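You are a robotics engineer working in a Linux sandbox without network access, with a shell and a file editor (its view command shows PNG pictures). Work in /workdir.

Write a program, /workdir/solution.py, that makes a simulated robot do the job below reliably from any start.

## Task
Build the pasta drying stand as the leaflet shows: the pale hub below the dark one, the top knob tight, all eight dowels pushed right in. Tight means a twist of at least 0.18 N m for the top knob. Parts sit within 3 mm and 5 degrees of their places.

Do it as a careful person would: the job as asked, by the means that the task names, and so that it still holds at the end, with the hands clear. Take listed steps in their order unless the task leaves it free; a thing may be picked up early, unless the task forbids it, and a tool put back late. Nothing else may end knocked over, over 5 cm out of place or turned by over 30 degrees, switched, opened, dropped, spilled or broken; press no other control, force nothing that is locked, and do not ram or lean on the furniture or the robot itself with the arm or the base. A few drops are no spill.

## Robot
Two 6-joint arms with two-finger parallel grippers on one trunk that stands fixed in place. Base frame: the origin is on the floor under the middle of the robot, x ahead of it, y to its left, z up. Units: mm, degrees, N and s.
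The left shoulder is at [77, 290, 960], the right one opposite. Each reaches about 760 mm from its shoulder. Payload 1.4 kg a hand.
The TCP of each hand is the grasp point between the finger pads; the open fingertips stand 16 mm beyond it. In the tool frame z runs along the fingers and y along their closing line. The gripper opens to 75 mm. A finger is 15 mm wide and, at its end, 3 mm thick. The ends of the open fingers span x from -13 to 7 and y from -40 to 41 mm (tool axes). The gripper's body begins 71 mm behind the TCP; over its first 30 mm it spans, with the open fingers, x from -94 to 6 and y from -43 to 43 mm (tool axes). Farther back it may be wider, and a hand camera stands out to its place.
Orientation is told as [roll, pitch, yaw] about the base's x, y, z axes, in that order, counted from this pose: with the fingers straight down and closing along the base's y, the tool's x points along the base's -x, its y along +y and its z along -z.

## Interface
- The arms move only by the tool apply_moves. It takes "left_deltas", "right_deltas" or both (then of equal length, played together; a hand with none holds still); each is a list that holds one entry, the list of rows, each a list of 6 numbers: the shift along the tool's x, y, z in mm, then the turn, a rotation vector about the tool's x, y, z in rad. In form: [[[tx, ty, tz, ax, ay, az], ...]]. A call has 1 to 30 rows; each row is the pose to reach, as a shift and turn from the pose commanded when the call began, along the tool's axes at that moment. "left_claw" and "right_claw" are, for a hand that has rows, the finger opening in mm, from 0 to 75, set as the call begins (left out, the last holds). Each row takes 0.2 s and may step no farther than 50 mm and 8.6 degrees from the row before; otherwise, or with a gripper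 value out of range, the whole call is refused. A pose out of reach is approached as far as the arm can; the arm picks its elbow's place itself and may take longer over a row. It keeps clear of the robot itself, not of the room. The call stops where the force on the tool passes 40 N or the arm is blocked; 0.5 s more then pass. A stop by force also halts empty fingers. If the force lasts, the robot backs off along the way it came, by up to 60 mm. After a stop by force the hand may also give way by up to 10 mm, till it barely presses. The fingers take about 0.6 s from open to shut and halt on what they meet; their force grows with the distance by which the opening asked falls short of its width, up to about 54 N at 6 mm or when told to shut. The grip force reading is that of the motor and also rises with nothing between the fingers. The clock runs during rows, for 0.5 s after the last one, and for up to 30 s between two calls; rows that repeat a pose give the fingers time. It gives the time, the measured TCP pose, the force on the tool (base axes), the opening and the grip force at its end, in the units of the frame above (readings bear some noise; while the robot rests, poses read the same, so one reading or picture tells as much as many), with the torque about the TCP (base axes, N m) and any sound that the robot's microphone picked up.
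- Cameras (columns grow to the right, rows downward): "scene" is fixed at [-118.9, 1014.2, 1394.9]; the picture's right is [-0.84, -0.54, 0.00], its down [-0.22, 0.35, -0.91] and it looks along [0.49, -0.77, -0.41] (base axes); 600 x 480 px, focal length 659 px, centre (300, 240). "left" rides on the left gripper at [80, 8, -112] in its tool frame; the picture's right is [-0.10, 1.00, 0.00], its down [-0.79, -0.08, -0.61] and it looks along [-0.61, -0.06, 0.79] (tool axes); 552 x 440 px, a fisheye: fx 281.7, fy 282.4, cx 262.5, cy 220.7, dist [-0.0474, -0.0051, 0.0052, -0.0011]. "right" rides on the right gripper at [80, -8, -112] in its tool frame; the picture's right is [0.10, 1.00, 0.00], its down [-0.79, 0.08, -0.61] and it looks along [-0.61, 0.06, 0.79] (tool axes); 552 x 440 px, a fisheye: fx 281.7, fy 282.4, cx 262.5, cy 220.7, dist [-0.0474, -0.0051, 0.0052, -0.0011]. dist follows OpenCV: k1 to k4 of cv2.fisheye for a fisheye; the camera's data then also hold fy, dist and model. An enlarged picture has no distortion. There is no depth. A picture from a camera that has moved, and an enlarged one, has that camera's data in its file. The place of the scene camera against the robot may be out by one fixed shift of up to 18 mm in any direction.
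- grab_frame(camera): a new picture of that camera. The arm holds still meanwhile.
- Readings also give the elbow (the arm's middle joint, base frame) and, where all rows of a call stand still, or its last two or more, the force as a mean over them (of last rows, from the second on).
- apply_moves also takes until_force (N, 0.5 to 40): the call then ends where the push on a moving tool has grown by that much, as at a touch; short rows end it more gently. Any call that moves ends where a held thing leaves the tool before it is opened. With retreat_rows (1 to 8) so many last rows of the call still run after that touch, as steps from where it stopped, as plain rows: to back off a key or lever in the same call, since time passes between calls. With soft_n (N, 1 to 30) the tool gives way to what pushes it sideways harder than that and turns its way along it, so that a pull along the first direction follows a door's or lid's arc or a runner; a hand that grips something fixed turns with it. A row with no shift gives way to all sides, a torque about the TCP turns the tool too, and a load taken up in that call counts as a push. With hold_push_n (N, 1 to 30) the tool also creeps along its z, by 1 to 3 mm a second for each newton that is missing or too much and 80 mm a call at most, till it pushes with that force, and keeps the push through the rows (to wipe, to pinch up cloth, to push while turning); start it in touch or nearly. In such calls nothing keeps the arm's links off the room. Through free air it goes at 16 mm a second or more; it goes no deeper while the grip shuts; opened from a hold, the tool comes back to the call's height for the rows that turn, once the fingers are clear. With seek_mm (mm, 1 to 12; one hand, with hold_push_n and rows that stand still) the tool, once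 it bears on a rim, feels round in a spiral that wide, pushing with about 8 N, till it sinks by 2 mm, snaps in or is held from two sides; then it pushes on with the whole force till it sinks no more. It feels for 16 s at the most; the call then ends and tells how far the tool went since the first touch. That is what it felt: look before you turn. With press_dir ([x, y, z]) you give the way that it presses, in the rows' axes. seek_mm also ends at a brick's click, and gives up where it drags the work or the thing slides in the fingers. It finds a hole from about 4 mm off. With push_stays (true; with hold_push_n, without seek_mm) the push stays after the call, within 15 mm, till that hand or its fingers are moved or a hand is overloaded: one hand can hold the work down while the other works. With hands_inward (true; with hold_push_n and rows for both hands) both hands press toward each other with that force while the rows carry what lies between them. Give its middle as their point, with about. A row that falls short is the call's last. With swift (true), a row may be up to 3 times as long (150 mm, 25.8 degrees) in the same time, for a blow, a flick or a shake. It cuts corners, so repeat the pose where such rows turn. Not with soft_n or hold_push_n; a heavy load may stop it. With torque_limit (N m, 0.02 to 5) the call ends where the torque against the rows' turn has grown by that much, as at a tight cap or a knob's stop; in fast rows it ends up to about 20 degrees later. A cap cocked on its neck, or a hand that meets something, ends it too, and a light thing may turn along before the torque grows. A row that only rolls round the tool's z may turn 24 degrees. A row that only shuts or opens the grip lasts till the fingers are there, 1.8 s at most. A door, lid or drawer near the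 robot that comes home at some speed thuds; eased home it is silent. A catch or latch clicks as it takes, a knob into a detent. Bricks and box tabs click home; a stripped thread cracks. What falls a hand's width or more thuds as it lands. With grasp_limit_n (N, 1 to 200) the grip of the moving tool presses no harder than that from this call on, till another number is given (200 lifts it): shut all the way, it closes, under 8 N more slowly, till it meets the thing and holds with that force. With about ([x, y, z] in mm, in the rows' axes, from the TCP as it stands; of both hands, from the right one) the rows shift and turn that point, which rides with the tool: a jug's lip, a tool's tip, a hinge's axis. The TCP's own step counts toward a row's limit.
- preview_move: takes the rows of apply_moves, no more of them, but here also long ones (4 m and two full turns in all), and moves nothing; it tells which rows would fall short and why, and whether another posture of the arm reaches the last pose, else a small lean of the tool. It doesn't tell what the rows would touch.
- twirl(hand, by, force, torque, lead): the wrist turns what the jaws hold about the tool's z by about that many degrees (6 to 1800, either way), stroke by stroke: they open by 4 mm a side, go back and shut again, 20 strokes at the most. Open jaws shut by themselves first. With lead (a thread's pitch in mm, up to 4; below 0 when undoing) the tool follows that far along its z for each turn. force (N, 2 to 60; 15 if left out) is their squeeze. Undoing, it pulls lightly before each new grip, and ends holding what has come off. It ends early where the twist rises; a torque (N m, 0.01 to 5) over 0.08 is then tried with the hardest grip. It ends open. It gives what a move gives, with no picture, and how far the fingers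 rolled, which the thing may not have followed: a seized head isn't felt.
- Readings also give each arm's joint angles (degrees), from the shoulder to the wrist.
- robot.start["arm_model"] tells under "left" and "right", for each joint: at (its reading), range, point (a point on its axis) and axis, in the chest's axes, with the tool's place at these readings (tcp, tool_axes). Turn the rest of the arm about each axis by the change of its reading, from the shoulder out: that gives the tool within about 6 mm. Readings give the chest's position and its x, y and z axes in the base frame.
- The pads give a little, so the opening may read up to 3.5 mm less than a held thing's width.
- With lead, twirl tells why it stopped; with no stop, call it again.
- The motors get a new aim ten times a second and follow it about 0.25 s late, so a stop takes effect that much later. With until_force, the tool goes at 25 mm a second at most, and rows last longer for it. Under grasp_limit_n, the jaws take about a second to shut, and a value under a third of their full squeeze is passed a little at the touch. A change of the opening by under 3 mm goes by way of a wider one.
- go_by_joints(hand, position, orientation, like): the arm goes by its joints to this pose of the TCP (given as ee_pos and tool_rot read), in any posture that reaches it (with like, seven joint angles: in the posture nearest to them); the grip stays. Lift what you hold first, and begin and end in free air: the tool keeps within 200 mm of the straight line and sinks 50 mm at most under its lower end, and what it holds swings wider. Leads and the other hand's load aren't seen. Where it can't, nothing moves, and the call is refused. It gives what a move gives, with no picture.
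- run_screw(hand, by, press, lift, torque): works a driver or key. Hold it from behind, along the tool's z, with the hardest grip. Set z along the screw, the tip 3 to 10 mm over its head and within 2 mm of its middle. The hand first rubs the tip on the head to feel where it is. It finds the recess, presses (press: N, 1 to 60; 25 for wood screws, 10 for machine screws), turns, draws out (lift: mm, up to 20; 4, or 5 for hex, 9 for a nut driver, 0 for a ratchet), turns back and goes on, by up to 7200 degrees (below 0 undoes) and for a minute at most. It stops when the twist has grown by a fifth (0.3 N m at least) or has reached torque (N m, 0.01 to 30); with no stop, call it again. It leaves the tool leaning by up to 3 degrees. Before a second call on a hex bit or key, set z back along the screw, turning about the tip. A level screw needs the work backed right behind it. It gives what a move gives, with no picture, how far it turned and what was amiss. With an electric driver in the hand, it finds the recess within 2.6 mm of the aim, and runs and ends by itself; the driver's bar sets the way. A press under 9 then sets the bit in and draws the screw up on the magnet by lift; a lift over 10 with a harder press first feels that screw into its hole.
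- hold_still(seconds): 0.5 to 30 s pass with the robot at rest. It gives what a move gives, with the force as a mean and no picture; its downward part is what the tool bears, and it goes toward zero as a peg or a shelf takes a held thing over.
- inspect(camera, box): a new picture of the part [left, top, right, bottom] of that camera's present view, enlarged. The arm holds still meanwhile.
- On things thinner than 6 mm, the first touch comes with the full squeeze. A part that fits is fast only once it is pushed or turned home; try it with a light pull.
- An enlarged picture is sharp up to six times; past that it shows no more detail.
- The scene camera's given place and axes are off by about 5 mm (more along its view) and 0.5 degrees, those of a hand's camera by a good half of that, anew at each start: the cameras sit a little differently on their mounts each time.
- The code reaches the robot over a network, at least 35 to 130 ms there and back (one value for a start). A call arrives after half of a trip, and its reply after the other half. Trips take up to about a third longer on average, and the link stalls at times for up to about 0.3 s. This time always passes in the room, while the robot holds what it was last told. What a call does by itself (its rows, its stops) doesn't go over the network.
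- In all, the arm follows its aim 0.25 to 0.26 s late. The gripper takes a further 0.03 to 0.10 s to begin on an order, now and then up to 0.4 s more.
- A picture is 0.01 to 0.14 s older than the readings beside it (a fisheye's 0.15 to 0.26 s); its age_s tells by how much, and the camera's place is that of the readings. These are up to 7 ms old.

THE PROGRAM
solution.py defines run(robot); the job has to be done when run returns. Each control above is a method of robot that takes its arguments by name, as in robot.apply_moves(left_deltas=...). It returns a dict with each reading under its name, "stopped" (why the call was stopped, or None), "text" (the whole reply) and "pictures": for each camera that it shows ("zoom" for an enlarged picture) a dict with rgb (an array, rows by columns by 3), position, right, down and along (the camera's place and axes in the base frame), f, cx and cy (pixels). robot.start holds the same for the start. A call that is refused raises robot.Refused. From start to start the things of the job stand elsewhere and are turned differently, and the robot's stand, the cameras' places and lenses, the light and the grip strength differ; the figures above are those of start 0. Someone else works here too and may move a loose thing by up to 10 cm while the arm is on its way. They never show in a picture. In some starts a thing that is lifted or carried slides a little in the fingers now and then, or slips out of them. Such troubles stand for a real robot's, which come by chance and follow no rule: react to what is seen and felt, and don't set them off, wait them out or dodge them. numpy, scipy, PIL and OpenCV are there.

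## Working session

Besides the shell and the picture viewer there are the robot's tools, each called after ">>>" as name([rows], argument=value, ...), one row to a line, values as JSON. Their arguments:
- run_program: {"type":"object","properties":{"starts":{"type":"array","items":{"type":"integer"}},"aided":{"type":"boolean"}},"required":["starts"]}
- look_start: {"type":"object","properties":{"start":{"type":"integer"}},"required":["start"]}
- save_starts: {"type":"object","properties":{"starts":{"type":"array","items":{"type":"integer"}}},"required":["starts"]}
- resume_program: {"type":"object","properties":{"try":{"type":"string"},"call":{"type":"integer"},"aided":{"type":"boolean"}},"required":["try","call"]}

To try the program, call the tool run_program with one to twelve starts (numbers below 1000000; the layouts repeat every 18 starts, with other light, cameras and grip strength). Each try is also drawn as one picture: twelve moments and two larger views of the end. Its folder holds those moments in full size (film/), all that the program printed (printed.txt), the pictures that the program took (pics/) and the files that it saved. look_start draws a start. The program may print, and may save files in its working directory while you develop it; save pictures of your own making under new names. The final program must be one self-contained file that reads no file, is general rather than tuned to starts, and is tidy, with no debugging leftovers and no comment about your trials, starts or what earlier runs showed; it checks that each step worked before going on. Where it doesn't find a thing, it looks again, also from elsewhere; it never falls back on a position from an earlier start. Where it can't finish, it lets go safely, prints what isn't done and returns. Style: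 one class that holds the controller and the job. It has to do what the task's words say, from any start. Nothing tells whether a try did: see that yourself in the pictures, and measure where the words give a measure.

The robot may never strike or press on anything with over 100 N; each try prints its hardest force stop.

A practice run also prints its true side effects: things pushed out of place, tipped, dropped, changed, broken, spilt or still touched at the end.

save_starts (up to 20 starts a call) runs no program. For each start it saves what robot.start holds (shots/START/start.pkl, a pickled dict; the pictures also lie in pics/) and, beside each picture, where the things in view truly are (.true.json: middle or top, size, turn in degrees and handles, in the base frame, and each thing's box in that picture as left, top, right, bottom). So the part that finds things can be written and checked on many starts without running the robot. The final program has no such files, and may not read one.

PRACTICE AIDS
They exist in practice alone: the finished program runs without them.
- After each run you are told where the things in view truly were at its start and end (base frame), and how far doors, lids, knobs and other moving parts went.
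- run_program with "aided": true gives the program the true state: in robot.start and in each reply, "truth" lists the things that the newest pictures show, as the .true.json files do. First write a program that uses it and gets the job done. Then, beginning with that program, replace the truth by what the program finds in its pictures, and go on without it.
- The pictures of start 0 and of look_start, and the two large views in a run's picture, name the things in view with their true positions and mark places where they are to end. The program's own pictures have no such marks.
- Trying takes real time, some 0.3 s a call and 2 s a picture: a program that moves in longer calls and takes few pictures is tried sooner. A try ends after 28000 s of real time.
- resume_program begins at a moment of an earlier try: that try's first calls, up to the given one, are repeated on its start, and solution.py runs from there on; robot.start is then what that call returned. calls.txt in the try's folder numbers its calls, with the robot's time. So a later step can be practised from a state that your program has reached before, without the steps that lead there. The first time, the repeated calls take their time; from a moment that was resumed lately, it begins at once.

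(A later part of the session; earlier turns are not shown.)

```bash
cd /workdir; cat src/f_plan.py
```

```text
from e_move import *


def grips(middle, tilts, best_tilt, depths=(6,), headings=range(0, 360, 15), places=(0,), best_place=0, rolls=(0,), rise=0):
    """Tool poses in a part's axes round the middle of the pinch, and how little each is liked."""
    tilt, depth, heading, place, roll = grid(tilts, depths, headings, places, rolls)
    tools = middle @ shift(z=rise * np.abs(roll)) @ rot("x", roll) @ rot("z", heading) @ shift(place) @ pointing(0, tilt)
    return tools @ shift(z=-depth), (np.abs(np.abs(place) - best_place) / 30 + np.abs(tilt - best_tilt) / 20
                                     + (depth - depths[0]) / 5 + np.abs(roll) * (0.02 + rise / 3))


LENGTHWISE, ROLLS = (0, 180), range(-20, 21, 10)
TILTS = (*range(15, 46, 5), *range(60, 136, 15), 0, *range(-135, -44, 15))
BAR_GRIPS = grips(shift(z=1), (-15, 0, 15, 30, 40, 50), 0, (5,), LENGTHWISE,
                  [side * place for side in (1, -1) for place in (36, 48, 62, 80, 100, 118)], 36, ROLLS, 0.4)
FOOT_HOLDS = grips(shift(z=1), range(-10, 51, 10), 0, (5,), LENGTHWISE, [*range(40, 125, 12), *range(-40, -125, -12)])[0]
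GRIPS = {
    "foot": BAR_GRIPS,
    "cross": BAR_GRIPS,
    "post": grips(shift(z=80) @ inv(ON_SIDE) @ shift(z=1), (*range(-30, 1, 5), 15, 30, 45), -15, (5,), LENGTHWISE,
                  range(-25, 66, 10), 15, ROLLS, 0.3),
    "rod": grips(shift(z=50), TILTS, 15, (4, 11)),
    "pale": grips(shift(z=1), TILTS, 35, headings=range(0, 360, 45)),
    "dark": grips(shift(z=1), TILTS, 30, headings=range(0, 360, 45)),
    "spacer": grips(EYE, TILTS, 30, (4,)),
    "disc": grips(shift(z=2.5), TILTS, 30, (13,)),
    "knob": grips(shift(z=23), TILTS, 40, (6, 11)),
    "dowel": grips(inv(ON_SIDE), (0, 16, 24, 32, 40), 32, (7, 10, 14), LENGTHWISE, (-24, -12, 0, -36, 30), 22, range(-40, 41, 5)),
}
USUAL_DOWEL_GRIP = GRIPS["dowel"][0][GRIPS["dowel"][1].argmin()]
# A shut hand with the flank of one finger against a dowel's end.
PRESSING = {hand: shift(z=80) @ rot("y", 100) @ rot("z", -90 * side) @ shift(4, -6.8 * side, -2) for hand, side in SIDE.items()}
WIDTHS = {"foot": 44, "cross": 44, "post": 26, "rod": 16, "pale": 56, "dark": 56, "spacer": 31.5, "disc": 47, "knob": 34,
          "dowel": 10}
FINGERTIPS = np.transpose(grid((-3, 6.4), (-1, 1), 16))
HOVER = 45.0
Choice = namedtuple("Choice", "cost arm grip index", defaults=[np.inf, None, None, None])

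# Where each part goes: the part that takes it, its possible poses there, where it enters and how far it slides in.
SEATS = {
    "cross": ("foot", rot("z", 90) @ turns(180), shift(z=15), 30.0),
    "post": ("foot", shift(z=15) @ turns(90), shift(z=15), 28.5),
    "rod": ("foot", shift(105, 0, 60.3) @ turns(15), shift(105, 0, 15), 24.7),
    "pale": ("post", shift(z=174) @ turns(90), shift(z=265), 105.0),
    "spacer": ("post", shift(z=208) @ turns(90), shift(z=265), 77.0),
    "dark": ("post", shift(z=242) @ turns(90), shift(z=265), 37.0),
    "disc": ("post", shift(z=261) @ turns(90), shift(z=265), 9.0),
    "knob": ("post", shift(z=266) @ turns(15), shift(z=279.5), 13.5),
}
# The hand's body meets the post's top before the pale hub is down, so the hub slides the rest by itself.
LET_GO_HEIGHT = {"pale": 35.0}
HOLES = {hub: rot("z", phase) @ turns(90) @ shift(28) @ rot("y", 90) for hub, phase in (("pale", 45), ("dark", 0))}
HOLE_DEPTH = 17.0
DROOP = shift(z=-5) @ rot("y", 3.7) @ shift(z=5.6)  # of a dowel that is let go, in the frame of its hole's mouth
HOLD_HEADING = 8.0
KNOB_TURNS = (24.0, -21.0)  # back until the knob drops onto its stud, then on until the thread takes


class Planner(Motion):

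    # ------------------------------------------------------------ choosing grips and poses

    def opening(self, thing):
        """How wide the fingers stand to take a thing; narrower after trouble, for the sake of tight places."""
        return min(WIDTHS[thing.name] + 22 - 4 * np.clip(self.tries - 1, 0, 3), 75)

    def rate(self, arm, tools, width, ignore, least=1.0, sway=0.0):
        """A cost for each row of tool poses; infinite if one of them is out of reach or touches something.

        `sway` is how far the hand may stray toward the robot."""
        q = arm.joints_for(tools)
        room, cost = leeway(q).min(-1), np.full(tools.shape[:-3], np.inf)
        ok = (room > 2.5) & (carry(tools, FINGERTIPS * [1, width / 2 + 2, 1])[..., 2].min((-1, -2)) > TABLE - 0.5)
        if ok.any():
            gap = self.clearance(arm, q[ok], width, ignore=ignore, floor=TABLE - 8).min(-1)
            camera = SHAPES["trunk"].distance(carry(tools[ok], CAMERA_BALL[:3])).min(-1) - CAMERA_BALL[3]
            gap = np.minimum(gap, camera - sway)
            cost[ok] = np.where(gap > least, 6 / room[ok] + 4 / np.maximum(gap, 0.5), np.inf)
        return cost

    def picks(self, arm, thing):
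        """The best grips by which an arm can lift a thing, with their costs."""
        if arm.held is thing:
            return inv(thing.local)[None], np.zeros(1)
        tools, cost = GRIPS[thing.name]
        lifted = shift(z=np.array([0, 20, HOVER])) @ (thing.world @ tools)[:, None]
        cost = cost + self.rate(arm, lifted, self.opening(thing), (thing, self.other(arm)))
        best = np.argsort(cost)[:min(np.isfinite(cost).sum(), 100)]
        return tools[best], cost[best]

    def transfers(self, thing, ways, liking=0.0):
        """The choices, best first, for taking a thing through one of some rows of poses. The last stands for none."""
        choices = []
        for arm in [arm for arm in self.arms if arm.held is thing] or self.arms:
            tools, cost = self.picks(arm, thing)
            if len(tools) and len(ways):
                cost = cost[:, None] + 3 * arm.dead_ends + max(SIDE[arm.name] * thing.world[1, 3] - 100, 0) / 80 + liking
                cost = cost + self.rate(arm, ways @ tools[:, None, None], WIDTHS[thing.name] + 14, (thing, self.other(arm)), sway=12)
                choices += [Choice(cost[i, j], arm, tools[i], j) for j, i in enumerate(cost.argmin(0)) if cost[i, j] < np.inf]
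        return sorted(choices, key=lambda choice: choice.cost) + [Choice()]

    def fitting(self, thing):
        """The best choice for taking a part into its seat."""
        host, seats, _, depth = SEATS[thing.name]
        ways = shift(z=np.array([LET_GO_HEIGHT.get(thing.name, 0), depth, depth + 35]))
        if thing.name == "knob":
            ways = np.vstack([shift(z=depth - 8) @ rot("z", KNOB_TURNS), ways[1:]])
        if thing.name == "post":  # the hand has to back off it
            ways = np.vstack([ways, [shift(-45, 0, 15)]])
        return self.transfers(thing, self.one(host).world @ seats[:, None] @ ways)[0]

    def settings_down(self, thing, places, liking=0.0):
        """The choices, best first, for taking a thing to one of some places on the table."""
        return self.transfers(thing, shift(z=np.array([0, HOVER])) @ places[:, None], liking)

    def room(self, shape, places, bodies):
        """How far a shape keeps from each of some bodies at each of some places."""
        centres, radii = carry(places, shape.balls[:, :3]), shape.balls[:, 3]
        return np.array([(body.shape.distance(carry(inv(body.world), centres)) - radii).min(-1) for body in bodies])

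    def loose_things(self, *but):
        return [thing for thing in self.things if thing.parent is None and thing.name not in ("block", "dowel", *but)]

    def standing_things(self):
        """What must not be moved."""
        return self.fixtures + [thing for thing in self.things if thing.chain()[-1].name in ("block", "dowel")]

    def choose_site(self):
        """A pose for the foot bar at which both arms can work on the stand and turn it round."""
        foot, loose = self.one("foot"), self.loose_things("foot")
        x, y, yaw = grid(np.arange(280, 521, 15), np.arange(-210, 211, 15), np.arange(0, 180, 15))
        sites = np.vstack([foot.world[None], shift(x, y, TABLE + 15) @ rot("z", yaw)])
        middle = sites[:, :3, 3]
        near, far = (np.linalg.norm((middle - arm.root[:3, 3])[:, :2], axis=1) for arm in (self.turner, self.feeder))
        free = np.min([body.shape.distance(carry(inv(body.world), middle)) for body in self.standing_things()], 0)
        inside = -self.table.distance(middle)
        ok = (near < 515) & (far < 580) & (free > 140) & (inside > 95)
        cost = (np.abs(near - 395) / 60) ** 2 + (np.abs(far - 450) / 90) ** 2 + np.maximum(175 - free, 0) / 15
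        cost += np.maximum(135 - inside, 0) / 20 + 0.6 * (np.arange(len(sites)) > 0)
        sites, cost = sites[ok], cost[ok]
        across = self.room(SHAPES["cross"], sites @ rot("z", 90), loose)
        across[loose.index(self.one("cross"))] = 99
        gaps = np.minimum(self.room(SHAPES["foot"], sites, loose), across)
        cost += np.where(gaps < 16, 3.5, np.maximum(45 - gaps, 0) / 25).sum(0)
        best = np.inf, None
        for i in np.argsort(cost)[:12]:
            in_way = [thing for thing, gap in zip(loose, gaps[:, i]) if gap < 16]
            for site in sites[i] @ turns(180):
                if cost[i] < best[0] - 0.5:
                    best = min(best, (cost[i] + self.rehearse(site, in_way), site), key=lambda choice: choice[0])
        self.note("site", best[0], best[1] if best[1] is None else twist(best[1])[[0, 1, 5]] / spread(1, 1)[[0, 1, 5]])
        if best[1] is None:
            raise GiveUp("there is no room for the stand")
        return best[1]

    def rehearse(self, site, gone):
        """How much more than usual the first steps would cost with the foot bar at a site and some things gone."""
        saved, things, foot = self.belief.save(), self.things, self.one("foot")
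        self.things = [thing for thing in things if thing not in gone or thing.name in ("cross", "post")]
        costs = [0 if apart(foot.world, site)[1] < 1 > apart(foot.world, site)[0] else self.settings_down(foot, site[None])[0].cost]
        foot.local = site
        for name, (host, seats, _, _) in SEATS.items():
            thing = next(thing for thing in things if thing.name == name)
            if host == "foot":
                costs.append(0 if thing in gone else self.fitting(thing).cost)
            self.things = list({*self.things, thing})
            thing.parent, thing.local = self.one(host), seats[0]
        if leeway(q := self.turner.joints_for(self.knob_hold(self.turner))) > 0:
            self.belief.follow(self.turner, forward(self.turner.name, q), q)
        for turn in (-8, 8):
            foot.local = site @ rot("z", turn)
            costs.append(self.foot_hold(self.feeder, 8)[0])
        self.belief.load(saved)
        self.things = things
        return np.clip(np.array(costs) - 2, 0, [4, 3, 4, 20, 5, 5]).sum()

    def spare_places(self, thing):
        """Free places of all kinds on the table, off the stand's site and within easy reach, and how little each is liked."""
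        others = [body for body in self.things + self.fixtures if body is not thing]
        others += [Body("foot", self.site), Body("cross", self.site @ rot("z", 90))]
        x, y = grid(np.arange(270, 561, 20), np.arange(-480, 481, 20))
        reach = np.min([np.hypot(x - arm.root[0, 3], y - arm.root[1, 3]) for arm in self.arms], 0)
        rests = [LYING[thing.name]] if thing.name in LYING else []
        if thing.name != "cross" and thing.name in FALLEN and (not rests or thing.world[2, 2] < 0.7):
            rests = rests + FALLEN[thing.name][:1]
        found = []
        for rest, yaw in itertools.product(rests, turns(30)):
            places = shift(x, y, TABLE) @ yaw @ rest.pose
            if abs(rest.pose[2, 2]) < 0.5:  # on its side, it is to lie rolled as it does now
                roll = np.degrees(np.arctan2(thing.world[2, 1], -thing.world[2, 0]))
                places = places @ rot("z", 90 * round(roll / 90) if thing.name in ("post", *HOLES) else roll)
            mm, degrees = apart(thing.world, places)
            gap = np.minimum(self.room(thing.shape, places, others).min(0),
                             10 - self.table.distance(carry(places, thing.shape.balls[:, :3])).max(-1))
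            cost = np.abs(reach - 380) / 80 + mm / 250 + degrees / 200 + np.where(gap > 22, np.maximum(75 - gap, 0) / 15, np.inf)
            for band in np.array_split(np.argsort(y, kind="stable"), 7):
                best = band[cost[band].argmin()]
                found += [(places[best], cost[best])] if cost[best] < np.inf else []
        if not found:
            raise Blocked(f"there is no room for the {thing.name}")
        return map(np.array, zip(*found))

    def handy_places(self, thing, use):
        """Spare places for a thing, liked the better the less `use` says that it costs to take it on from there."""
        (places, liking), saved = self.spare_places(thing), self.belief.save()
        useful = np.full(len(places), np.inf)
        for choice in self.settings_down(thing, places, liking)[:-1][:24]:
            thing.parent, thing.local, self.left.held, self.right.held = None, places[choice.index], None, None
            useful[choice.index] = min(use(thing), 12)
            self.belief.load(saved)
        return places, liking + useful

    def lookouts(self, arm, points, shun, other_at):
        """Joint angles, best first, from which an arm sees points well, if possible not along the direction `shun`."""
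        target = points.mean(0)
        yaw, tilt, roll, side, back = grid(range(-135, 136, 15), range(0, 91, 15), (-30, 0, 30), (0, 30), (110, 150, 210))
        q = inverse(arm.name, shift(*target) @ pointing(yaw, tilt, roll) @ shift(-side - 15, 0, -back))
        q = q[leeway(q) > 6]
        q = q[self.clearance(arm, q, 75) > 28]
        q = q[self.clearance(arm, q, 75, ignore=self.things, other_at=other_at) > 24]
        eyes = carry(arm.true_pose(q), arm.camera.local[:3, 3])
        cost = np.linalg.norm(eyes - target, axis=1) / 100 + np.abs(q - arm.joints) @ LEVERS / 1500
        cost += np.abs(angle(eyes - target, UP) - 55) / 30 + 3 * np.abs(unit(eyes - target) @ unit(shun))
        for body in self.blockers():
            if arm not in body.chain() and len(eyes):
                back = inv(body.world)
                for point in carry(back, points):
                    cost += 4 / len(points) * body.shape.hides(carry(back, eyes), point)
        return q[np.argsort(cost)]

    def foot_hold(self, arm, least):
        """The cost, bar and grip by which an arm best holds the stand's foot."""
        bars = [self.one("foot"), self.one("cross")]
        tools = np.vstack([bar.world @ FOOT_HOLDS for bar in bars])
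        cost = self.rate(arm, tools[:, None] @ shift(z=np.array([0, -20, -45])), 68, bars, least)
        bar, grip = divmod(cost.argmin(), len(FOOT_HOLDS))
        return cost.min(), bars[bar], FOOT_HOLDS[grip]

    def round_knob(self, arm, headings, tilt):
        """Tool poses that pinch the knob on the stand, at headings counted from the way from the arm's shoulder."""
        x, y, z = self.one("knob").world[:3, 3]
        ahead = np.degrees(np.arctan2(y - arm.root[1, 3], x - arm.root[0, 3]))
        return shift(x, y, z + 23) @ pointing(ahead + np.asarray(headings, float), tilt) @ shift(z=-6)

    def knob_stroke(self, arm):
        """The tilt, and the first and the last heading, of the widest clockwise stroke that an arm has on the knob."""
        headings, strokes = np.arange(0, 51, 5), []
        for tilt in self.knob_tilt(arm) + np.array([2, 8, -4]):
            tools = self.round_knob(arm, np.array([headings, -headings]), tilt)[..., None, :, :]
            free = np.isfinite(self.rate(arm, tools, 50, self.riders(self.one("post"))))
            free &= leeway(arm.joints_for(tools))[..., 0] > 4
            first, last = 5 * (free.cumprod(1).sum(1) - 1)
            strokes.append((tilt, first, -last))
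        tilt, first, last = max(strokes, key=lambda stroke: stroke[1] - stroke[2])
        if first - last < 20:
            raise Blocked("no room to turn the knob")
        return tilt, first, last

    def dowels_in(self, hub):
        return [dowel for dowel in self.named("dowel") if dowel.parent is hub]

    def dowel_seat(self, hole, tool):
        """The cost and the seat in a hole, a hub and a number, that suit a grip on a dowel best."""
        arm, holder, (hub, number) = self.feeder, self.turner, hole
        seats, flip = HOLES[hub.name][number] @ shift(z=80 - HOLE_DEPTH) @ turns(10), rot("x", 180 * (tool[2, 2] > 0))
        tools = hub.world @ seats[:, None] @ shift(z=np.array([0, 20, 48])) @ flip @ tool
        cost = self.rate(arm, tools, 20, [holder, *self.dowels_in(hub)], 4)
        cost += np.abs(np.degrees(np.arcsin(tools[:, 0, 2, 1]))) / 60 + 9 * (tools[:, 0, 2, 2] > 0)
        ok = np.isfinite(cost)
        if ok.any():
            holding = holder.joints_for(self.knob_hold(holder))
            gap = self.clearance(arm, arm.joints_for(tools[ok, 0]), 20, ignore=self.things, other_at=holding)
            cost[ok] += np.where(gap > 14, (40 - gap) / 20, np.inf)
        return cost.min(), seats[cost.argmin()] @ flip

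    def turn_costs(self, holes, tool, angles):
        """What the handiest of some holes would cost for a grip, were the stand turned clockwise by each of some angles."""
        foot, costs = self.one("foot"), []
        place = foot.local
        for turn in angles:
            foot.local = place @ rot("z", -turn)
            costs.append(min(self.dowel_seat(hole, tool)[0] for hole in holes))
        foot.local = place
        return np.array(costs)

    def knob_tilt(self, arm):
        """The farther off the stand, the more the hand leans to reach its top."""
        return np.interp(np.hypot(*(self.one("foot").world - arm.root)[:2, 3]), (450, 560), (36, 58))

    def knob_hold(self, arm):
        """The tool pose in which an arm holds the stand steady by its knob."""
        return self.round_knob(arm, HOLD_HEADING * SIDE[arm.name], self.knob_tilt(arm))
```

```bash
cd /workdir; cat src/e_move.py; cat src/d_sense.py
```

```text
from d_sense import *

FRICTION = np.array([0.27, 1.05, 0.35, 0.4, 0.5, 0.38])
SCATTER = np.array([0.1, 0.22, 0.22, 0.12, 0.12, 0.1])
SAG = np.array([0, 0.15, 0.1, 0, 0, 0])
STIFFNESS = np.array([80.0, 80.0, 80.0, 10.0, 10.0, 10.0])
WEIGHTS = {"foot": 2.0, "cross": 2.0, "post": 0.9, "pale": 0.4, "dark": 0.4}
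LEVERS = np.array([8.0, 8.0, 7.0, 4.5, 3.5, 2.0])
LINK_BALLS = {1: [[0, 0, z, 50] for z in (200, 264)],
              2: [[x, 0, 60, 46] for x in (50, 115, 180, 245)],
              3: [[40, 0, 30, 46], [74, 0, 45, 42]]}
UP = np.array([0.0, 0.0, 1.0])


class Motion(Senses):

    # ------------------------------------------------------------ room

    def load(self, arm):
        """Balls, in the tool's axes, that fill what rides in a hand."""
        return [np.c_[carry(inv(arm.world) @ thing.world, thing.shape.balls[:, :3]), thing.shape.balls[:, 3]]
                for thing in self.riders(arm)]

    def balls(self, arm, q, width, load=()):
        """Centres and radii of balls that fill an arm at each of the joint angles q."""
        hand = np.vstack([SHAPES["finger+"].balls + [0, width / 2, 0, 0], SHAPES["finger-"].balls - [0, width / 2, 0, 0],
                          SHAPES["palm"].balls + [0, 0, 0, 3], *load])
        frames = links(arm.name, q)
        groups = [(arm.true_pose(q), hand)] + [(frames[i], np.array(balls)) for i, balls in LINK_BALLS.items()]
        return (np.concatenate([carry(frame, balls[:, :3]) for frame, balls in groups], -2),
                np.concatenate([balls[:, 3] for _, balls in groups]))

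    def clearance(self, arm, q, width, load=(), ignore=(), floor=TABLE, other_at=None):
        """How far (up to 40 mm) an arm keeps from the table, the things and the other arm at each of q."""
        centres, radii = self.balls(arm, q, width, load)
        gaps = np.minimum(centres[..., 2] - np.where(radii < 8, floor, TABLE) - radii, 40.0)
        radii = np.broadcast_to(radii, gaps.shape)
        low, high = centres - radii[..., None] - 40, centres + radii[..., None] + 40
        for thing in self.things + self.fixtures:
            if thing not in ignore and arm not in thing.chain():
                corners = self.extent(thing)
                near = ((high > corners.min(0)) & (low < corners.max(0))).all(-1)
                if near.any():
                    distance = thing.shape.distance(carry(inv(thing.world), centres[near]))
                    gaps[near] = np.minimum(gaps[near], distance - radii[near])
        other = self.other(arm)
        if other not in ignore:
            points, sizes = self.balls(other, other.joints if other_at is None else other_at, other.width)
            points, sizes = points.reshape(-1, 3), np.resize(sizes, points.size // 3)
            near = ((high > points.min(0) - 65) & (low < points.max(0) + 65)).all(-1)
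            distance = (cdist(centres[near], points) - sizes).min(-1, initial=99.0)
            gaps[near] = np.minimum(gaps[near], distance - radii[near] - 14)
        return gaps.min(-1)

    def route(self, arm, goal, margin):
        """Joint angles from the present ones to the goal between which the arm and its load pass freely, or None."""
        ends, load, random = np.array([arm.joints, goal]), self.load(arm), np.random.default_rng(self.setbacks)
        at_ends = self.clearance(arm, ends, arm.width, load)

        def free(a, b):
            q = np.linspace(a, b, int(np.abs(b - a) @ LEVERS / 12) + 2)
            gone = np.maximum(np.linalg.norm((q[:, None] - ends) * LEVERS, axis=-1) - 1000 / margin, 0)
            needed = np.minimum((at_ends - 1.5 + 0.15 * gone).min(1), margin)
            return all((self.clearance(arm, q[i::4], arm.width, load) >= needed[i::4]).all() for i in range(min(len(q), 4)))

        if free(*ends):
            return ends
        around = np.vstack([ends, ends.mean(0), arm.rest])[random.integers(4, size=500)]
        raised = shift(*random.normal([0, 0, 60], 60, (250, 3)).T) @ forward(arm.name, around[:250])
        up, back = grid((0, 40, 90), (0, 40, 90))
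        backed = shift(z=up[1:]) @ forward(arm.name, ends[:, None]) @ shift(z=-back[1:])
        vias = np.vstack([inverse(arm.name, np.vstack([*backed, raised])), arm.rest,
                          around[250:] + random.normal(0, 1, (250, 6)) * 130 / LEVERS])
        vias = vias[leeway(vias) > 2]
        nodes = np.vstack([ends, vias[self.clearance(arm, vias, arm.width, load) > margin + 3]])
        length, passed = cdist(nodes * LEVERS, nodes * LEVERS), set()
        cost = length + 120
        for _ in range(500):
            total, before = dijkstra(cost, indices=1, return_predecessors=True)
            if np.isinf(total[0]):
                break
            path = [0]
            while path[-1] != 1:
                path.append(before[path[-1]])
            for a, b in set(itertools.pairwise(path)) - passed:
                if not free(nodes[a], nodes[b]):
                    alike = np.exp(-np.square(length[[a, b]] / (0.4 * length[a, b])))  # ways like it may be blocked too
                    cost += (np.outer(*alike) + np.outer(*alike[::-1])) * 0.2 * length
                    cost[a, b] = cost[b, a] = np.inf
                    break
                passed.add((a, b))
            else:
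                return nodes[path]
        return None

    # ------------------------------------------------------------ moving

    def aims(self, arm, q, force=np.zeros(3), at=np.zeros(3)):
        """What to command so that the soft joints stand at q, bear their load and push with a force at a tool point."""
        frames = links(arm.name, q)
        axes, origins = joint_axes(arm.name, frames), np.stack([f[..., :3, 3] for f in frames[:6]], -2)
        pushes = [(at, force)]
        if arm.held:
            pushes.append((carry(arm.held.local, arm.held.shape.balls[:, :3].mean(0)), WEIGHTS.get(arm.held.name, 0.15) * UP))
        torque = sum(dot(np.cross(carry(frames[-1], point)[..., None, :] - origins, push[..., None, :]), axes)
                     for point, push in pushes)
        return q - SAG + np.degrees(torque / 1000 / STIFFNESS)

    def play(self, arm, aims, claw=None, partner=None, **options):
        """Sends the motors through joint angles, a row for each; `partner` holds those of the other arm."""
        arms, aims = ([arm], [aims]) if partner is None else ([arm, self.other(arm)], [aims, partner])
        aims = np.stack([np.vstack([a.command, rows]) for a, rows in zip(arms, aims)], 1)
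        aims = np.clip(aims, JOINT_LOW + 0.3, JOINT_HIGH - 0.3)
        poses = np.stack([forward(a.name, aims[:, i]) for i, a in enumerate(arms)], 1)
        mm, degrees = apart(poses[:-1], poses[1:])
        splits = np.maximum(mm / 47, degrees / 8.2).max(1).astype(int) + 1
        aims = np.vstack([np.linspace(a, b, n + 1)[1:] for a, b, n in zip(aims, aims[1:], splits)])
        if claw is not None:
            options[arm.name + "_claw"], arm.gripping = float(claw), claw == 0
        for rows in np.array_split(aims, (len(aims) + 29) // 30):
            deltas = {a.name + "_deltas": [twist(inv(forward(a.name, a.command)) @ forward(a.name, rows[:, i])).tolist()]
                      for i, a in enumerate(arms)}
            reply = self.read(self.robot.apply_moves(**deltas, **options))
            self.moved = True
            for i, a in enumerate(arms):
                a.command = a.joints if reply["stopped"] else rows[-1, i]
            self.note("play", arm, len(rows), options)
            if reply["stopped"] or "out of reach" in reply["text"]:
                self.left.in_step = self.right.in_step = False
                raise Blocked(reply["stopped"] or "out of reach")

    def fall_in_step(self, arm):
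        """Makes the commanded pose known again."""
        if not arm.in_step:
            q = np.clip(self.aims(arm, arm.joints), JOINT_LOW + 1.5, JOINT_HIGH - 1.5)
            aim = forward(arm.name, q)
            turn = Rotation.from_matrix((aim @ DOWN)[:3, :3]).as_euler("xyz", degrees=True)
            self.read(self.robot.go_by_joints(hand=arm.name, position=aim[:3, 3].tolist(), orientation=turn.tolist()))
            arm.command, arm.in_step = q, True

    @staticmethod
    def paced(arm, q, pace):
        """Joint angles along a fine path, with steps up to `pace` mm and a gentle start and end."""
        poses = forward(arm.name, q)
        mm, degrees = apart(poses[:-1], poses[1:])
        gone = np.r_[0, np.cumsum(np.max([mm, 5.5 * degrees, 4 * np.abs(np.diff(q, axis=0)).max(1)], 0) + 1e-6)]
        for count in itertools.count(1):
            steps = np.minimum(np.minimum(np.arange(1, count + 1), np.arange(count, 0, -1)) * 12.0, pace)
            if steps.sum() >= gone[-1]:
                at = np.cumsum(steps) / steps.sum() * gone[-1]
                return np.transpose([np.interp(at, gone, joint) for joint in q.T])

    def reach(self, arm, tools):
        q = arm.joints_for(tools)
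        if (leeway(q) < 0.3).any():
            raise Blocked("out of reach")
        return q

    def try_travel(self, arm, goal, claw=None):
        """Takes an arm through free air to joint angles, and tells whether there was a way."""
        self.fall_in_step(arm)
        for margin, pace in ((22, 42), (11, 24)):
            if np.isfinite(goal).all() and (route := self.route(arm, goal, margin)) is not None:
                path = [self.paced(arm, np.linspace(a, b, 40), pace) for a, b in itertools.pairwise(route)]
                self.play(arm, self.aims(arm, np.vstack(path)), claw)
                return True
        return False

    def travel(self, arm, goal, claw=None):
        if not self.try_travel(arm, goal, claw):
            arm.dead_ends += 1
            raise Blocked("no free way")

    def park(self, arm):
        """Takes an empty arm out of the way."""
        places = np.array([arm.outlook(270, y, 990, 0, 10) for y in (380, 450, 520)])
        goal = places[self.clearance(arm, places, arm.width).round().argmax()]
        if np.abs(goal - arm.joints).max() > 3:
            self.travel(arm, goal)

    def follow(self, arm, tools, pace=20, force=np.zeros(3), **options):
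        """Takes the tool along a fine path, the motors leading by what friction takes; the fingers go first."""
        q = self.paced(arm, self.reach(arm, tools), pace)
        lead = np.clip(np.diff(np.vstack([arm.joints, q]), axis=0) / 0.15, -1, 1) * FRICTION * 0.9
        aims = self.aims(arm, q, force)
        wait = [arm.command] * (2 if "claw" in options else 0)
        self.play(arm, np.vstack([*wait, aims + lead, aims[-1] + lead[-1] / 2]), **options)

    def slide(self, arm, tool, pace=20, **options):
        self.follow(arm, between(arm.world, tool, np.linspace(0, 1, 21)), pace, **options)

    def withdraw(self, arm, distance=40.0):
        """Takes an open hand off what it held, by the way that leaves it most room."""
        up, tilt, back = grid((0, 0.5, 1), (0, -10, 10), (1, 0.6, 0.25, 0))
        goals = shift(z=up * distance) @ arm.world @ rot("y", tilt) @ shift(z=-back * distance)
        q = arm.joints_for(between(arm.world, goals[:, None], np.linspace(0.2, 1, 5)))
        reached = np.flatnonzero((leeway(q) > 0.5).all(1))
        if len(reached):
            gaps = np.minimum(self.clearance(arm, q[reached], arm.width), [4, 6, 8, 12, 16])
            merit = gaps.sum(1) + 3 * gaps.min(1) - (up + np.abs(tilt) / 10 - back)[reached]
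            self.slide(arm, goals[reached[merit.argmax()]], 25)

    def settle(self, arm, tool, at=EYE, within=1.0, rounds=3):
        """Brings a frame on the tool to where it is at a pose close by, with the joints that are worth moving."""
        for _ in range(rounds):
            off = twist(inv(arm.world @ at) @ tool @ at) / spread(1, 0.6)
            if np.linalg.norm(off) < within:
                return
            slopes = adjoint(inv(at)) @ joint_slopes(arm.name, arm.joints) / spread(1, 0.6)[:, None]
            chosen = np.transpose(grid(*[(0, 1)] * 6))[:, None] * slopes
            steps = np.linalg.pinv(chosen) @ off
            step = steps[(np.square(steps @ slopes.T - off).sum(1) + np.square(chosen * SCATTER).sum((1, 2))).argmin()]
            way, goal = np.sign(step.round(3)), arm.joints + step
            if not way.any():
                return
            lead = (way > 0).astype(int), np.arange(6)
            self.play(arm, self.aims(arm, goal) + way * FRICTION * arm.drag[lead] * np.array([[1], [1], [0]]))
            arm.drag[lead] = np.clip(arm.drag[lead] + 0.6 * way * (goal - arm.joints) / FRICTION, 0.2, 1.8)

    def press(self, arm, tools, forces, at, shake=1.4, partner=None):
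        """Leads the tool through poses while it pushes with forces at a tool point, shaking its joints free."""
        aims = self.aims(arm, self.reach(arm, tools), forces, at)
        beat = np.r_[0.6, (-1.0) ** np.arange(1, len(aims) - 1), 0][:, None]
        self.play(arm, aims + shake * beat * FRICTION * [1, 1, -1, -1, 1, 1], partner=partner)

    def relax(self, arm):
        """Takes all push off an arm where it stands."""
        self.play(arm, np.linspace(arm.command, self.aims(arm, arm.joints), 3)[1:])

    def grip(self, arm, width, force=200):
        self.play(arm, [arm.command], width, grasp_limit_n=force)
from c_vision import *


# ---------------------------------------------------------------- the parts and their places

# How a part lies on the table: its colours and pose, the heights at which its footprint is solid, the footprint's
# symmetry about the vertical and the poses that the footprint leaves open.
Rest = namedtuple("Rest", "colours pose heights symmetry variants", defaults=[EYE[None]])
ON_SIDE, EITHER_END, BORE_TURNS = rot("y", 90), rot("x", [0, 180]), turns(15, 90)
LYING = {
    "knob": Rest(["red"], EYE, (18, 28), 1),
    "spacer": Rest(["green"], shift(z=20), (2, 38), 1, BORE_TURNS),
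    "disc": Rest(["white"], shift(z=5), (2, 8), 1, BORE_TURNS),
    "dark": Rest(["dark"], shift(z=14), (2, 26), 1, BORE_TURNS),
    "block": Rest(["wood"], shift(z=15), (2, 28), 90),
    "post": Rest(["wood"], shift(-125, 0, 13) @ ON_SIDE, (8, 19), 360),
    "foot": Rest(["wood"], shift(z=15), (2, 14), 180, turns(180)),
    "cross": Rest(["wood"], shift(z=15), (16, 28), 180),
    "pale": Rest(["wood"], shift(z=14), (2, 26), 1, BORE_TURNS),
    "dowel": Rest(["wood"], shift(z=17) @ ON_SIDE, (17,), 180),
}
FALLEN = {
    "knob": [Rest(["red"], shift(-15.5, 0, 16.9) @ ON_SIDE, (12, 22), 1, shift(z=15.5) @ rot("x", range(0, 360, 30)) @ shift(z=-15.5)),
             Rest(["red"], shift(z=31) @ rot("x", 180), (3, 13), 1)],
    "spacer": [Rest(["green"], shift(z=15.8) @ ON_SIDE, (12, 20), 180, BORE_TURNS)],
    "dark": [Rest(["dark"], shift(z=28) @ ON_SIDE, (18, 38), 180, turns(45, 90))],
    "rod": [Rest(["wood", "blue"], shift(z=7) @ ON_SIDE, (6,), 360, EITHER_END)],
    "cross": [Rest(["wood"], shift(z=37), (38, 50), 180)],
    "pale": [Rest(["wood"], shift(z=28) @ ON_SIDE, (18, 38), 180, turns(45, 90))],
    "dowel": [Rest(["wood"], shift(z=height) @ ON_SIDE, (height,), 180) for height in (5, 35)],
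< truncated lines 262-301 >
...e + "_joint angles"], 2)
            self.belief.follow(arm, reading, joints if np.abs(joints - told).max() < 1 else told)
            arm.width = reply[arm.name + "_gripper_width"]
            for finger, side in zip(arm.fingers, (1, -1)):
                finger.local = shift(y=side * arm.width / 2)
        return reply

    def other(self, arm):
        return self.right if arm is self.left else self.left

    def named(self, name):
        return [thing for thing in self.things if thing.name == name]

    def one(self, name):
        return next(iter(self.named(name)), None)

    def riders(self, body):
        """A body and the things that ride on it."""
        return [thing for thing in self.things if body in thing.chain()]

    def lacking(self, name):
        return len(self.named(name)) < (8 if name == "dowel" else 1)

    def forget(self, body):
        self.last_seen[body.name] = body.world[:3, 3]
        self.things = [thing for thing in self.things if body not in thing.chain()]
        self.fixtures = [fixture for fixture in self.fixtures if body not in fixture.chain()]

    def blockers(self):
        return self.things + self.left.parts + self.right.parts

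    @staticmethod
    def extent(*bodies):
        return np.vstack([carry(body.world, corners) for body in bodies for corners in body.shape.corners])

    def loosen_on_table(self, thing, mm, degrees, leaning=False):
        middle = shift(*self.extent(thing).mean(0))
        height, tilt = (12, 12) if leaning else (0.6 if thing.name == "dowel" else 0.1, 0.1)
        self.belief.loosen(thing, spread((mm, mm, height), (tilt, tilt, degrees)), inv(thing.world) @ middle)

    # ------------------------------------------------------------ seeing

    def steady(self):
        """Lets the arms come to rest, since a picture is older than the readings."""
        if self.moved:
            self.moved = False
            self.read(self.robot.hold_still(seconds=0.5))

    def wide_view(self, arm):
        self.steady()
        picture = self.robot.grab_frame(camera=arm.name)["pictures"][arm.name]
        arm.lens = View(picture, arm.camera)
        gains = arm.lens.white_balance()
        if gains is not None and not arm.balanced:
            arm.gains, arm.balanced = gains / gains[1], True
        return View(picture, arm.camera, arm.gains * (1.0 if gains is None else gains[1]))

    def close_view(self, arm, points, margin=12):
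        """An enlarged picture round some points, or None if they are out of sight."""
        self.steady()
        seen = carry(inv(arm.camera.world), points)
        pixels = arm.lens.project(seen)
        pixels = pixels[arm.lens.contains(pixels) & (seen[:, 2] > 10)]
        if not len(pixels):
            return None
        half = np.clip(np.ptp(pixels, axis=0).max() / 2 + margin, 40, 170)
        middle = np.clip((pixels.min(0) + pixels.max(0)) / 2, half, arm.lens.size - half)
        box = np.r_[middle - half, middle + half].astype(int).tolist()
        picture = self.robot.inspect(camera=arm.name, box=box)["pictures"]["zoom"]
        return View(picture, arm.camera, arm.gains)

    def track(self, views, bodies):
        """Fits bodies to the views, leaving out what is not where it should be. Gives the bodies met and missed."""
        for view in views:
            self.belief.unsettle(view.camera.parent, 0.03)
        blockers, saved, self.sightings = self.blockers(), self.belief.save(), []
        shown = [(v, b) for v in views for b in bodies if (v.edges(b, blockers, 100)[4] == 0).sum() > 8]
        pairs = shown
        while pairs:
            self.belief.align(pairs, blockers)
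            self.sightings = self.belief.fit(pairs, blockers, (5, 3.5, 2.2, 1.4, 1))
            marks = {(s.view, s.body): s.mark() for s in self.sightings}
            worst = min(marks.values(), default=0)
            pairs = [pair for pair, mark in marks.items() if mark > min(worst + 0.2, 0.44)]
            if worst > 0.44:
                break
            self.belief.load(saved)
        met = {body for _, body in pairs}
        self.note("track", views, met, {body for _, body in shown} - met)
        return met, {body for _, body in shown} - met

    def keep_up(self, views, bodies):
        """Tracks bodies, and searches for the stand if its bars and hubs show that it has been turned or pushed."""
        met, missed = self.track(views, bodies)
        edged = {thing for thing in self.riders(self.one("foot")) if thing.name in BARS + HUBS}
        bars = {thing for thing in edged if thing.name in BARS}
        if len(bars) > 1 and bars & missed and any(views[0].dist is not None and views[0].bare(bar, self.blockers()) for bar in bars):
            found = self.search_stand(views, bars, range(-180, 180, 15), 45)
        else:
            found = len(edged & missed) > max(len(edged & met), 1) and self.search_stand(views, edged & missed, range(-32, 33, 8), 8)
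        return self.track(views, bodies) if found else (met, missed)

    def search_stand(self, views, sought, angles, mm):
        """Tries the stand at other turns, and tells whether some of its parts that are sought have been met at one."""
        foot, saved, sightings, results = self.one("foot"), self.belief.save(), self.sightings, []
        for turn in angles:
            self.belief.reset(foot, None, foot.local @ rot("z", turn), spread((mm, mm, 0.1), (0.1, 0.1, 5)))
            if len(self.track(views, self.riders(foot))[0] & sought) > 1:
                points = sum(s.met().sum() * s.share() for s in self.sightings)
                results.append((points * (1 - abs(turn) / 3000), self.belief.save()))
            self.belief.load(saved)
        self.belief.load(max(results, key=lambda result: result[0], default=(0, saved))[1])
        self.sightings = sightings
        self.note("stand searched", np.array([result[0] for result in results]).round(), twist(foot.world)[[0, 1, 5]] / spread(1, 1)[[0, 1, 5]])
        return bool(results)

    def sideways_doubt(self, body, arm):
        middle = carry(inv(arm.camera.world), self.extent(body).mean(0))
        return self.belief.doubt(body, arm.camera, inv(body.world) @ arm.camera.world @ shift(*middle))[:2].max()

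    def observe(self, arms, points, main, others=()):
        """Looks closely at the bodies round some points, after a wide view if the main ones are in doubt."""
        for arm in arms:
            if max(self.sideways_doubt(body, arm) for body in main) > 2:
                self.keep_up([self.wide_view(arm)], self.things)
        views = [view for arm in arms if (view := self.close_view(arm, points))]
        return self.keep_up(views, list(dict.fromkeys([*main, *others])))[0]

    def gauge(self, dowel):
        """Finds the free end of a dowel in a hub in the last views by trying several depths, for its flanks fit at any."""
        pairs, saved, results = [(s.view, dowel) for s in self.sightings if s.body is dowel], self.belief.save(), []
        for out in (0, 3, 6, 9):
            dowel.local = dowel.local @ shift(z=out * np.sign(dowel.local[:3, 2] @ dowel.local[:3, 3]))
            self.belief.loosen(dowel, spread((0.3, 0.3, 1.5), (0.3, 0.3, 0)))
            seen = self.belief.fit(pairs, self.blockers(), (2.2, 1.4, 1))
            results.append((sum((s.met() & (s.kind == 0)) @ s.slopes[:, 2] ** 2 for s in seen) + 2 * (out == 0), self.belief.save()))
            self.belief.load(saved)
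        self.note("gauge", np.array([result[0] for result in results]).round(1))
        self.belief.load(max(results, key=lambda result: result[0])[1])

    # ------------------------------------------------------------ finding things

    def look_around(self, arm, names=()):
        """Takes a wide view, brings the things in it up to date and searches it for the named ones."""
        view = self.wide_view(arm)
        missed = self.keep_up([view], self.things)[1]
        if "rod" in names and self.lacking("rod"):
            missed |= set(self.named("block"))
        for thing in [thing for thing in self.things if thing in missed and thing.parent is None]:
            if thing.name == "block" or len(self.riders(thing)) == 1:
                self.question(arm, view, thing)
        self.discover(arm, view, names)
        return view

    def question(self, arm, view, thing):
        """Searches anew for a thing that was missed; it stays as it was unless it is found or plainly gone."""
        known, count, bare = (self.things, self.fixtures), len(self.named(thing.name)), view.bare(thing, self.blockers())
        self.forget(thing)
        self.discover(arm, view, [thing.name])
        self.note("question", thing.name, thing.world[:2, 3], "bare", bare, "found", len(self.named(thing.name)) >= count)
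        if not bare and len(self.named(thing.name)) < count:
            self.things, self.fixtures = known

    def discover(self, arm, view, names):
        """Searches a view for parts that are not known yet."""
        for name in [name for name in NAMES if name in names]:
            rests = [LYING[name]] if name in LYING else []
            rests += FALLEN.get(name, []) if self.setbacks else []
            tried, found = np.zeros(self.blue.shape, np.float32), True
            while found and rests and self.lacking(name):
                taken = sum((view.shadow(thing, np.mean(rests[0].heights)) for thing in self.things), tried)
                hidden, found = cv2.dilate(taken, np.ones((3, 3))) > 0, False
                spots = sorted(((*spot, rest) for rest in rests for spot in view.spot(SHAPES[name], rest, hidden)),
                               key=lambda spot: -spot[0])
                while spots and self.lacking(name):
                    middles = [self.extent(Body(name, place)).mean(0)[:2] for _, place, _ in spots]
                    alike = np.linalg.norm(middles - middles[0], axis=1) < 25
                    tried += footprint(SHAPES[name], spots[0][1])
                    places = [place @ rest.variants for _, place, rest in itertools.compress(spots, alike)]
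                    found |= self.identify(arm, view, name, np.vstack(places))
                    spots = list(itertools.compress(spots, ~alike))

    def promising(self, arm, view, group):
        """Whether a wide view shows all of a place, and in it the colours of the bodies guessed there."""
        body, corners, eye = group[0], self.extent(*group), arm.camera.world[:3, 3]
        covered = np.any([part.shape.hides(carry(back := inv(part.world), corners), carry(back, eye), 3) for part in arm.parts], 0)
        if not view.contains(view.pixels(corners), 5).all() or covered.mean() > 0.1 or view.on_table(body, self.blockers()) < 0.2:
            return False
        if body.name in ("pale", "block", "dark"):
            top = np.c_[polygon(15, 12) + body.world[:2, 3], np.full(12, self.extent(body)[:, 2].max())]
            if (np.median(view.sample(view.pixels(top)[:, None])[..., 1]) < 72) != (body.name == "dark"):
                return False
        for rod in group[1:]:
            handle = view.pixels(carry(rod.world, np.transpose(grid(range(-15, 16, 5), range(-15, 16, 5), 50))))
            return likeness(view.sample(handle[:, None]), INDEX["blue"]).max() > 0.3
        return True

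    def guess(self, name, place):
        """A body at a place, and the lifting rod in it if it is the rod's block."""
        body = Body(name, place)
        return [body, Body("rod", ROD_IN_BLOCK, body)] if name == "block" and self.lacking("rod") else [body]

    def identify(self, arm, view, name, places):
        """Tries which part, in which of some poses, best explains the picture, and adds it if one does."""
        if not self.promising(arm, view, group := self.guess(name, places[0])):
            return False
        view, saved, results = self.close_view(arm, self.extent(*group)), self.belief.save(), []
        for leaning, rival, place in itertools.product(range(1 + bool(self.setbacks)), BARS if name in BARS else [name], places):
            body, *rods = group = self.guess(rival, place)
            self.belief.enlist(body, np.zeros(6))
            self.loosen_on_table(body, 30, 10, leaning)
            for rod in rods:
                self.belief.enlist(rod, spread(0.5, 1.5))
            blockers = self.blockers() + group
            seen = self.belief.fit([(view, b) for b in group], blockers, (9, 7, 5, 3, 2, 1.3))
            if len(seen) == len(group):
                alone = view.on_table(body, blockers) > 0.35 and seen[0].count > 0.65 * len(view.edges(body, [])[0])
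                good = alone and seen[0].weakest(seen[0].kind == 0) > 0.5 and min(s.share() for s in seen) > 0.65
                good &= -4 < self.extent(body)[:, 2].min() - TABLE < 35
                results.append((seen[0].share() + 0.5 * seen[0].share(2) - 0.07 * leaning, good, group, self.belief.save(), seen))
            self.belief.load(saved)
        if not results:
            return False
        _, good, group, fitted, self.sightings = max(results, key=lambda result: result[0])
        self.note("identify", name, places[0, :2, 3].round(), group[0].name, good, np.sort([r[0] for r in results])[::-1][:3], view)
        if not good or not self.lacking(group[0].name):
            return False
        self.belief.load(fitted)
        self.things, self.last_seen[group[0].name] = self.things + group, places[0, :3, 3]
        if name == "dowel" and abs(group[0].world[2, 3] - TABLE - 17) < 2:
            self.fixtures = self.fixtures + [Body("rails", parent=group[0])]
        return True

    def chart(self, view):
        """Notes where a view shows the table, and where paper."""
        rgb, inside = view.from_above(TABLE)
        self.blue |= cv2.morphologyEx((inside & (likeness(rgb, INDEX["table"]) > 0.5)).astype(np.uint8),
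                                      cv2.MORPH_OPEN, np.ones((7, 7)))
        self.paper |= inside & (likeness(rgb, INDEX["white"]) > 0.3)

    def finish_chart(self):
        """Works out the table's outline, and sets up what stands on it as paper, the leaflet, as an obstacle."""
        _, labels, stats, _ = cv2.connectedComponentsWithStats(self.blue)
        outline = cv2.convexHull(cv2.findNonZero((labels == stats[1:, 4].argmax() + 1).astype(np.uint8)))
        cells = outline[:, 0, ::-1] * CELL + [MAP_X[0], MAP_Y[0]]
        self.table = Shape("table").solid(cells, -1000, 1000)
        paper = self.paper & ~self.blue & cv2.fillConvexPoly(np.zeros_like(self.blue), outline, 1)
        paper = cv2.morphologyEx(cv2.dilate(paper, np.ones((5, 5))), cv2.MORPH_OPEN, np.ones((29, 29)))
        for contour in cv2.findContours(paper, cv2.RETR_EXTERNAL, cv2.CHAIN_APPROX_SIMPLE)[0]:
            self.fixtures.append(leaflet := Body("leaflet"))
            leaflet.shape = Shape("white").solid(contour[:, 0, ::-1] * CELL + [MAP_X[0], MAP_Y[0]], TABLE, TABLE + 320)

    def note(self, *words):
        pass
```

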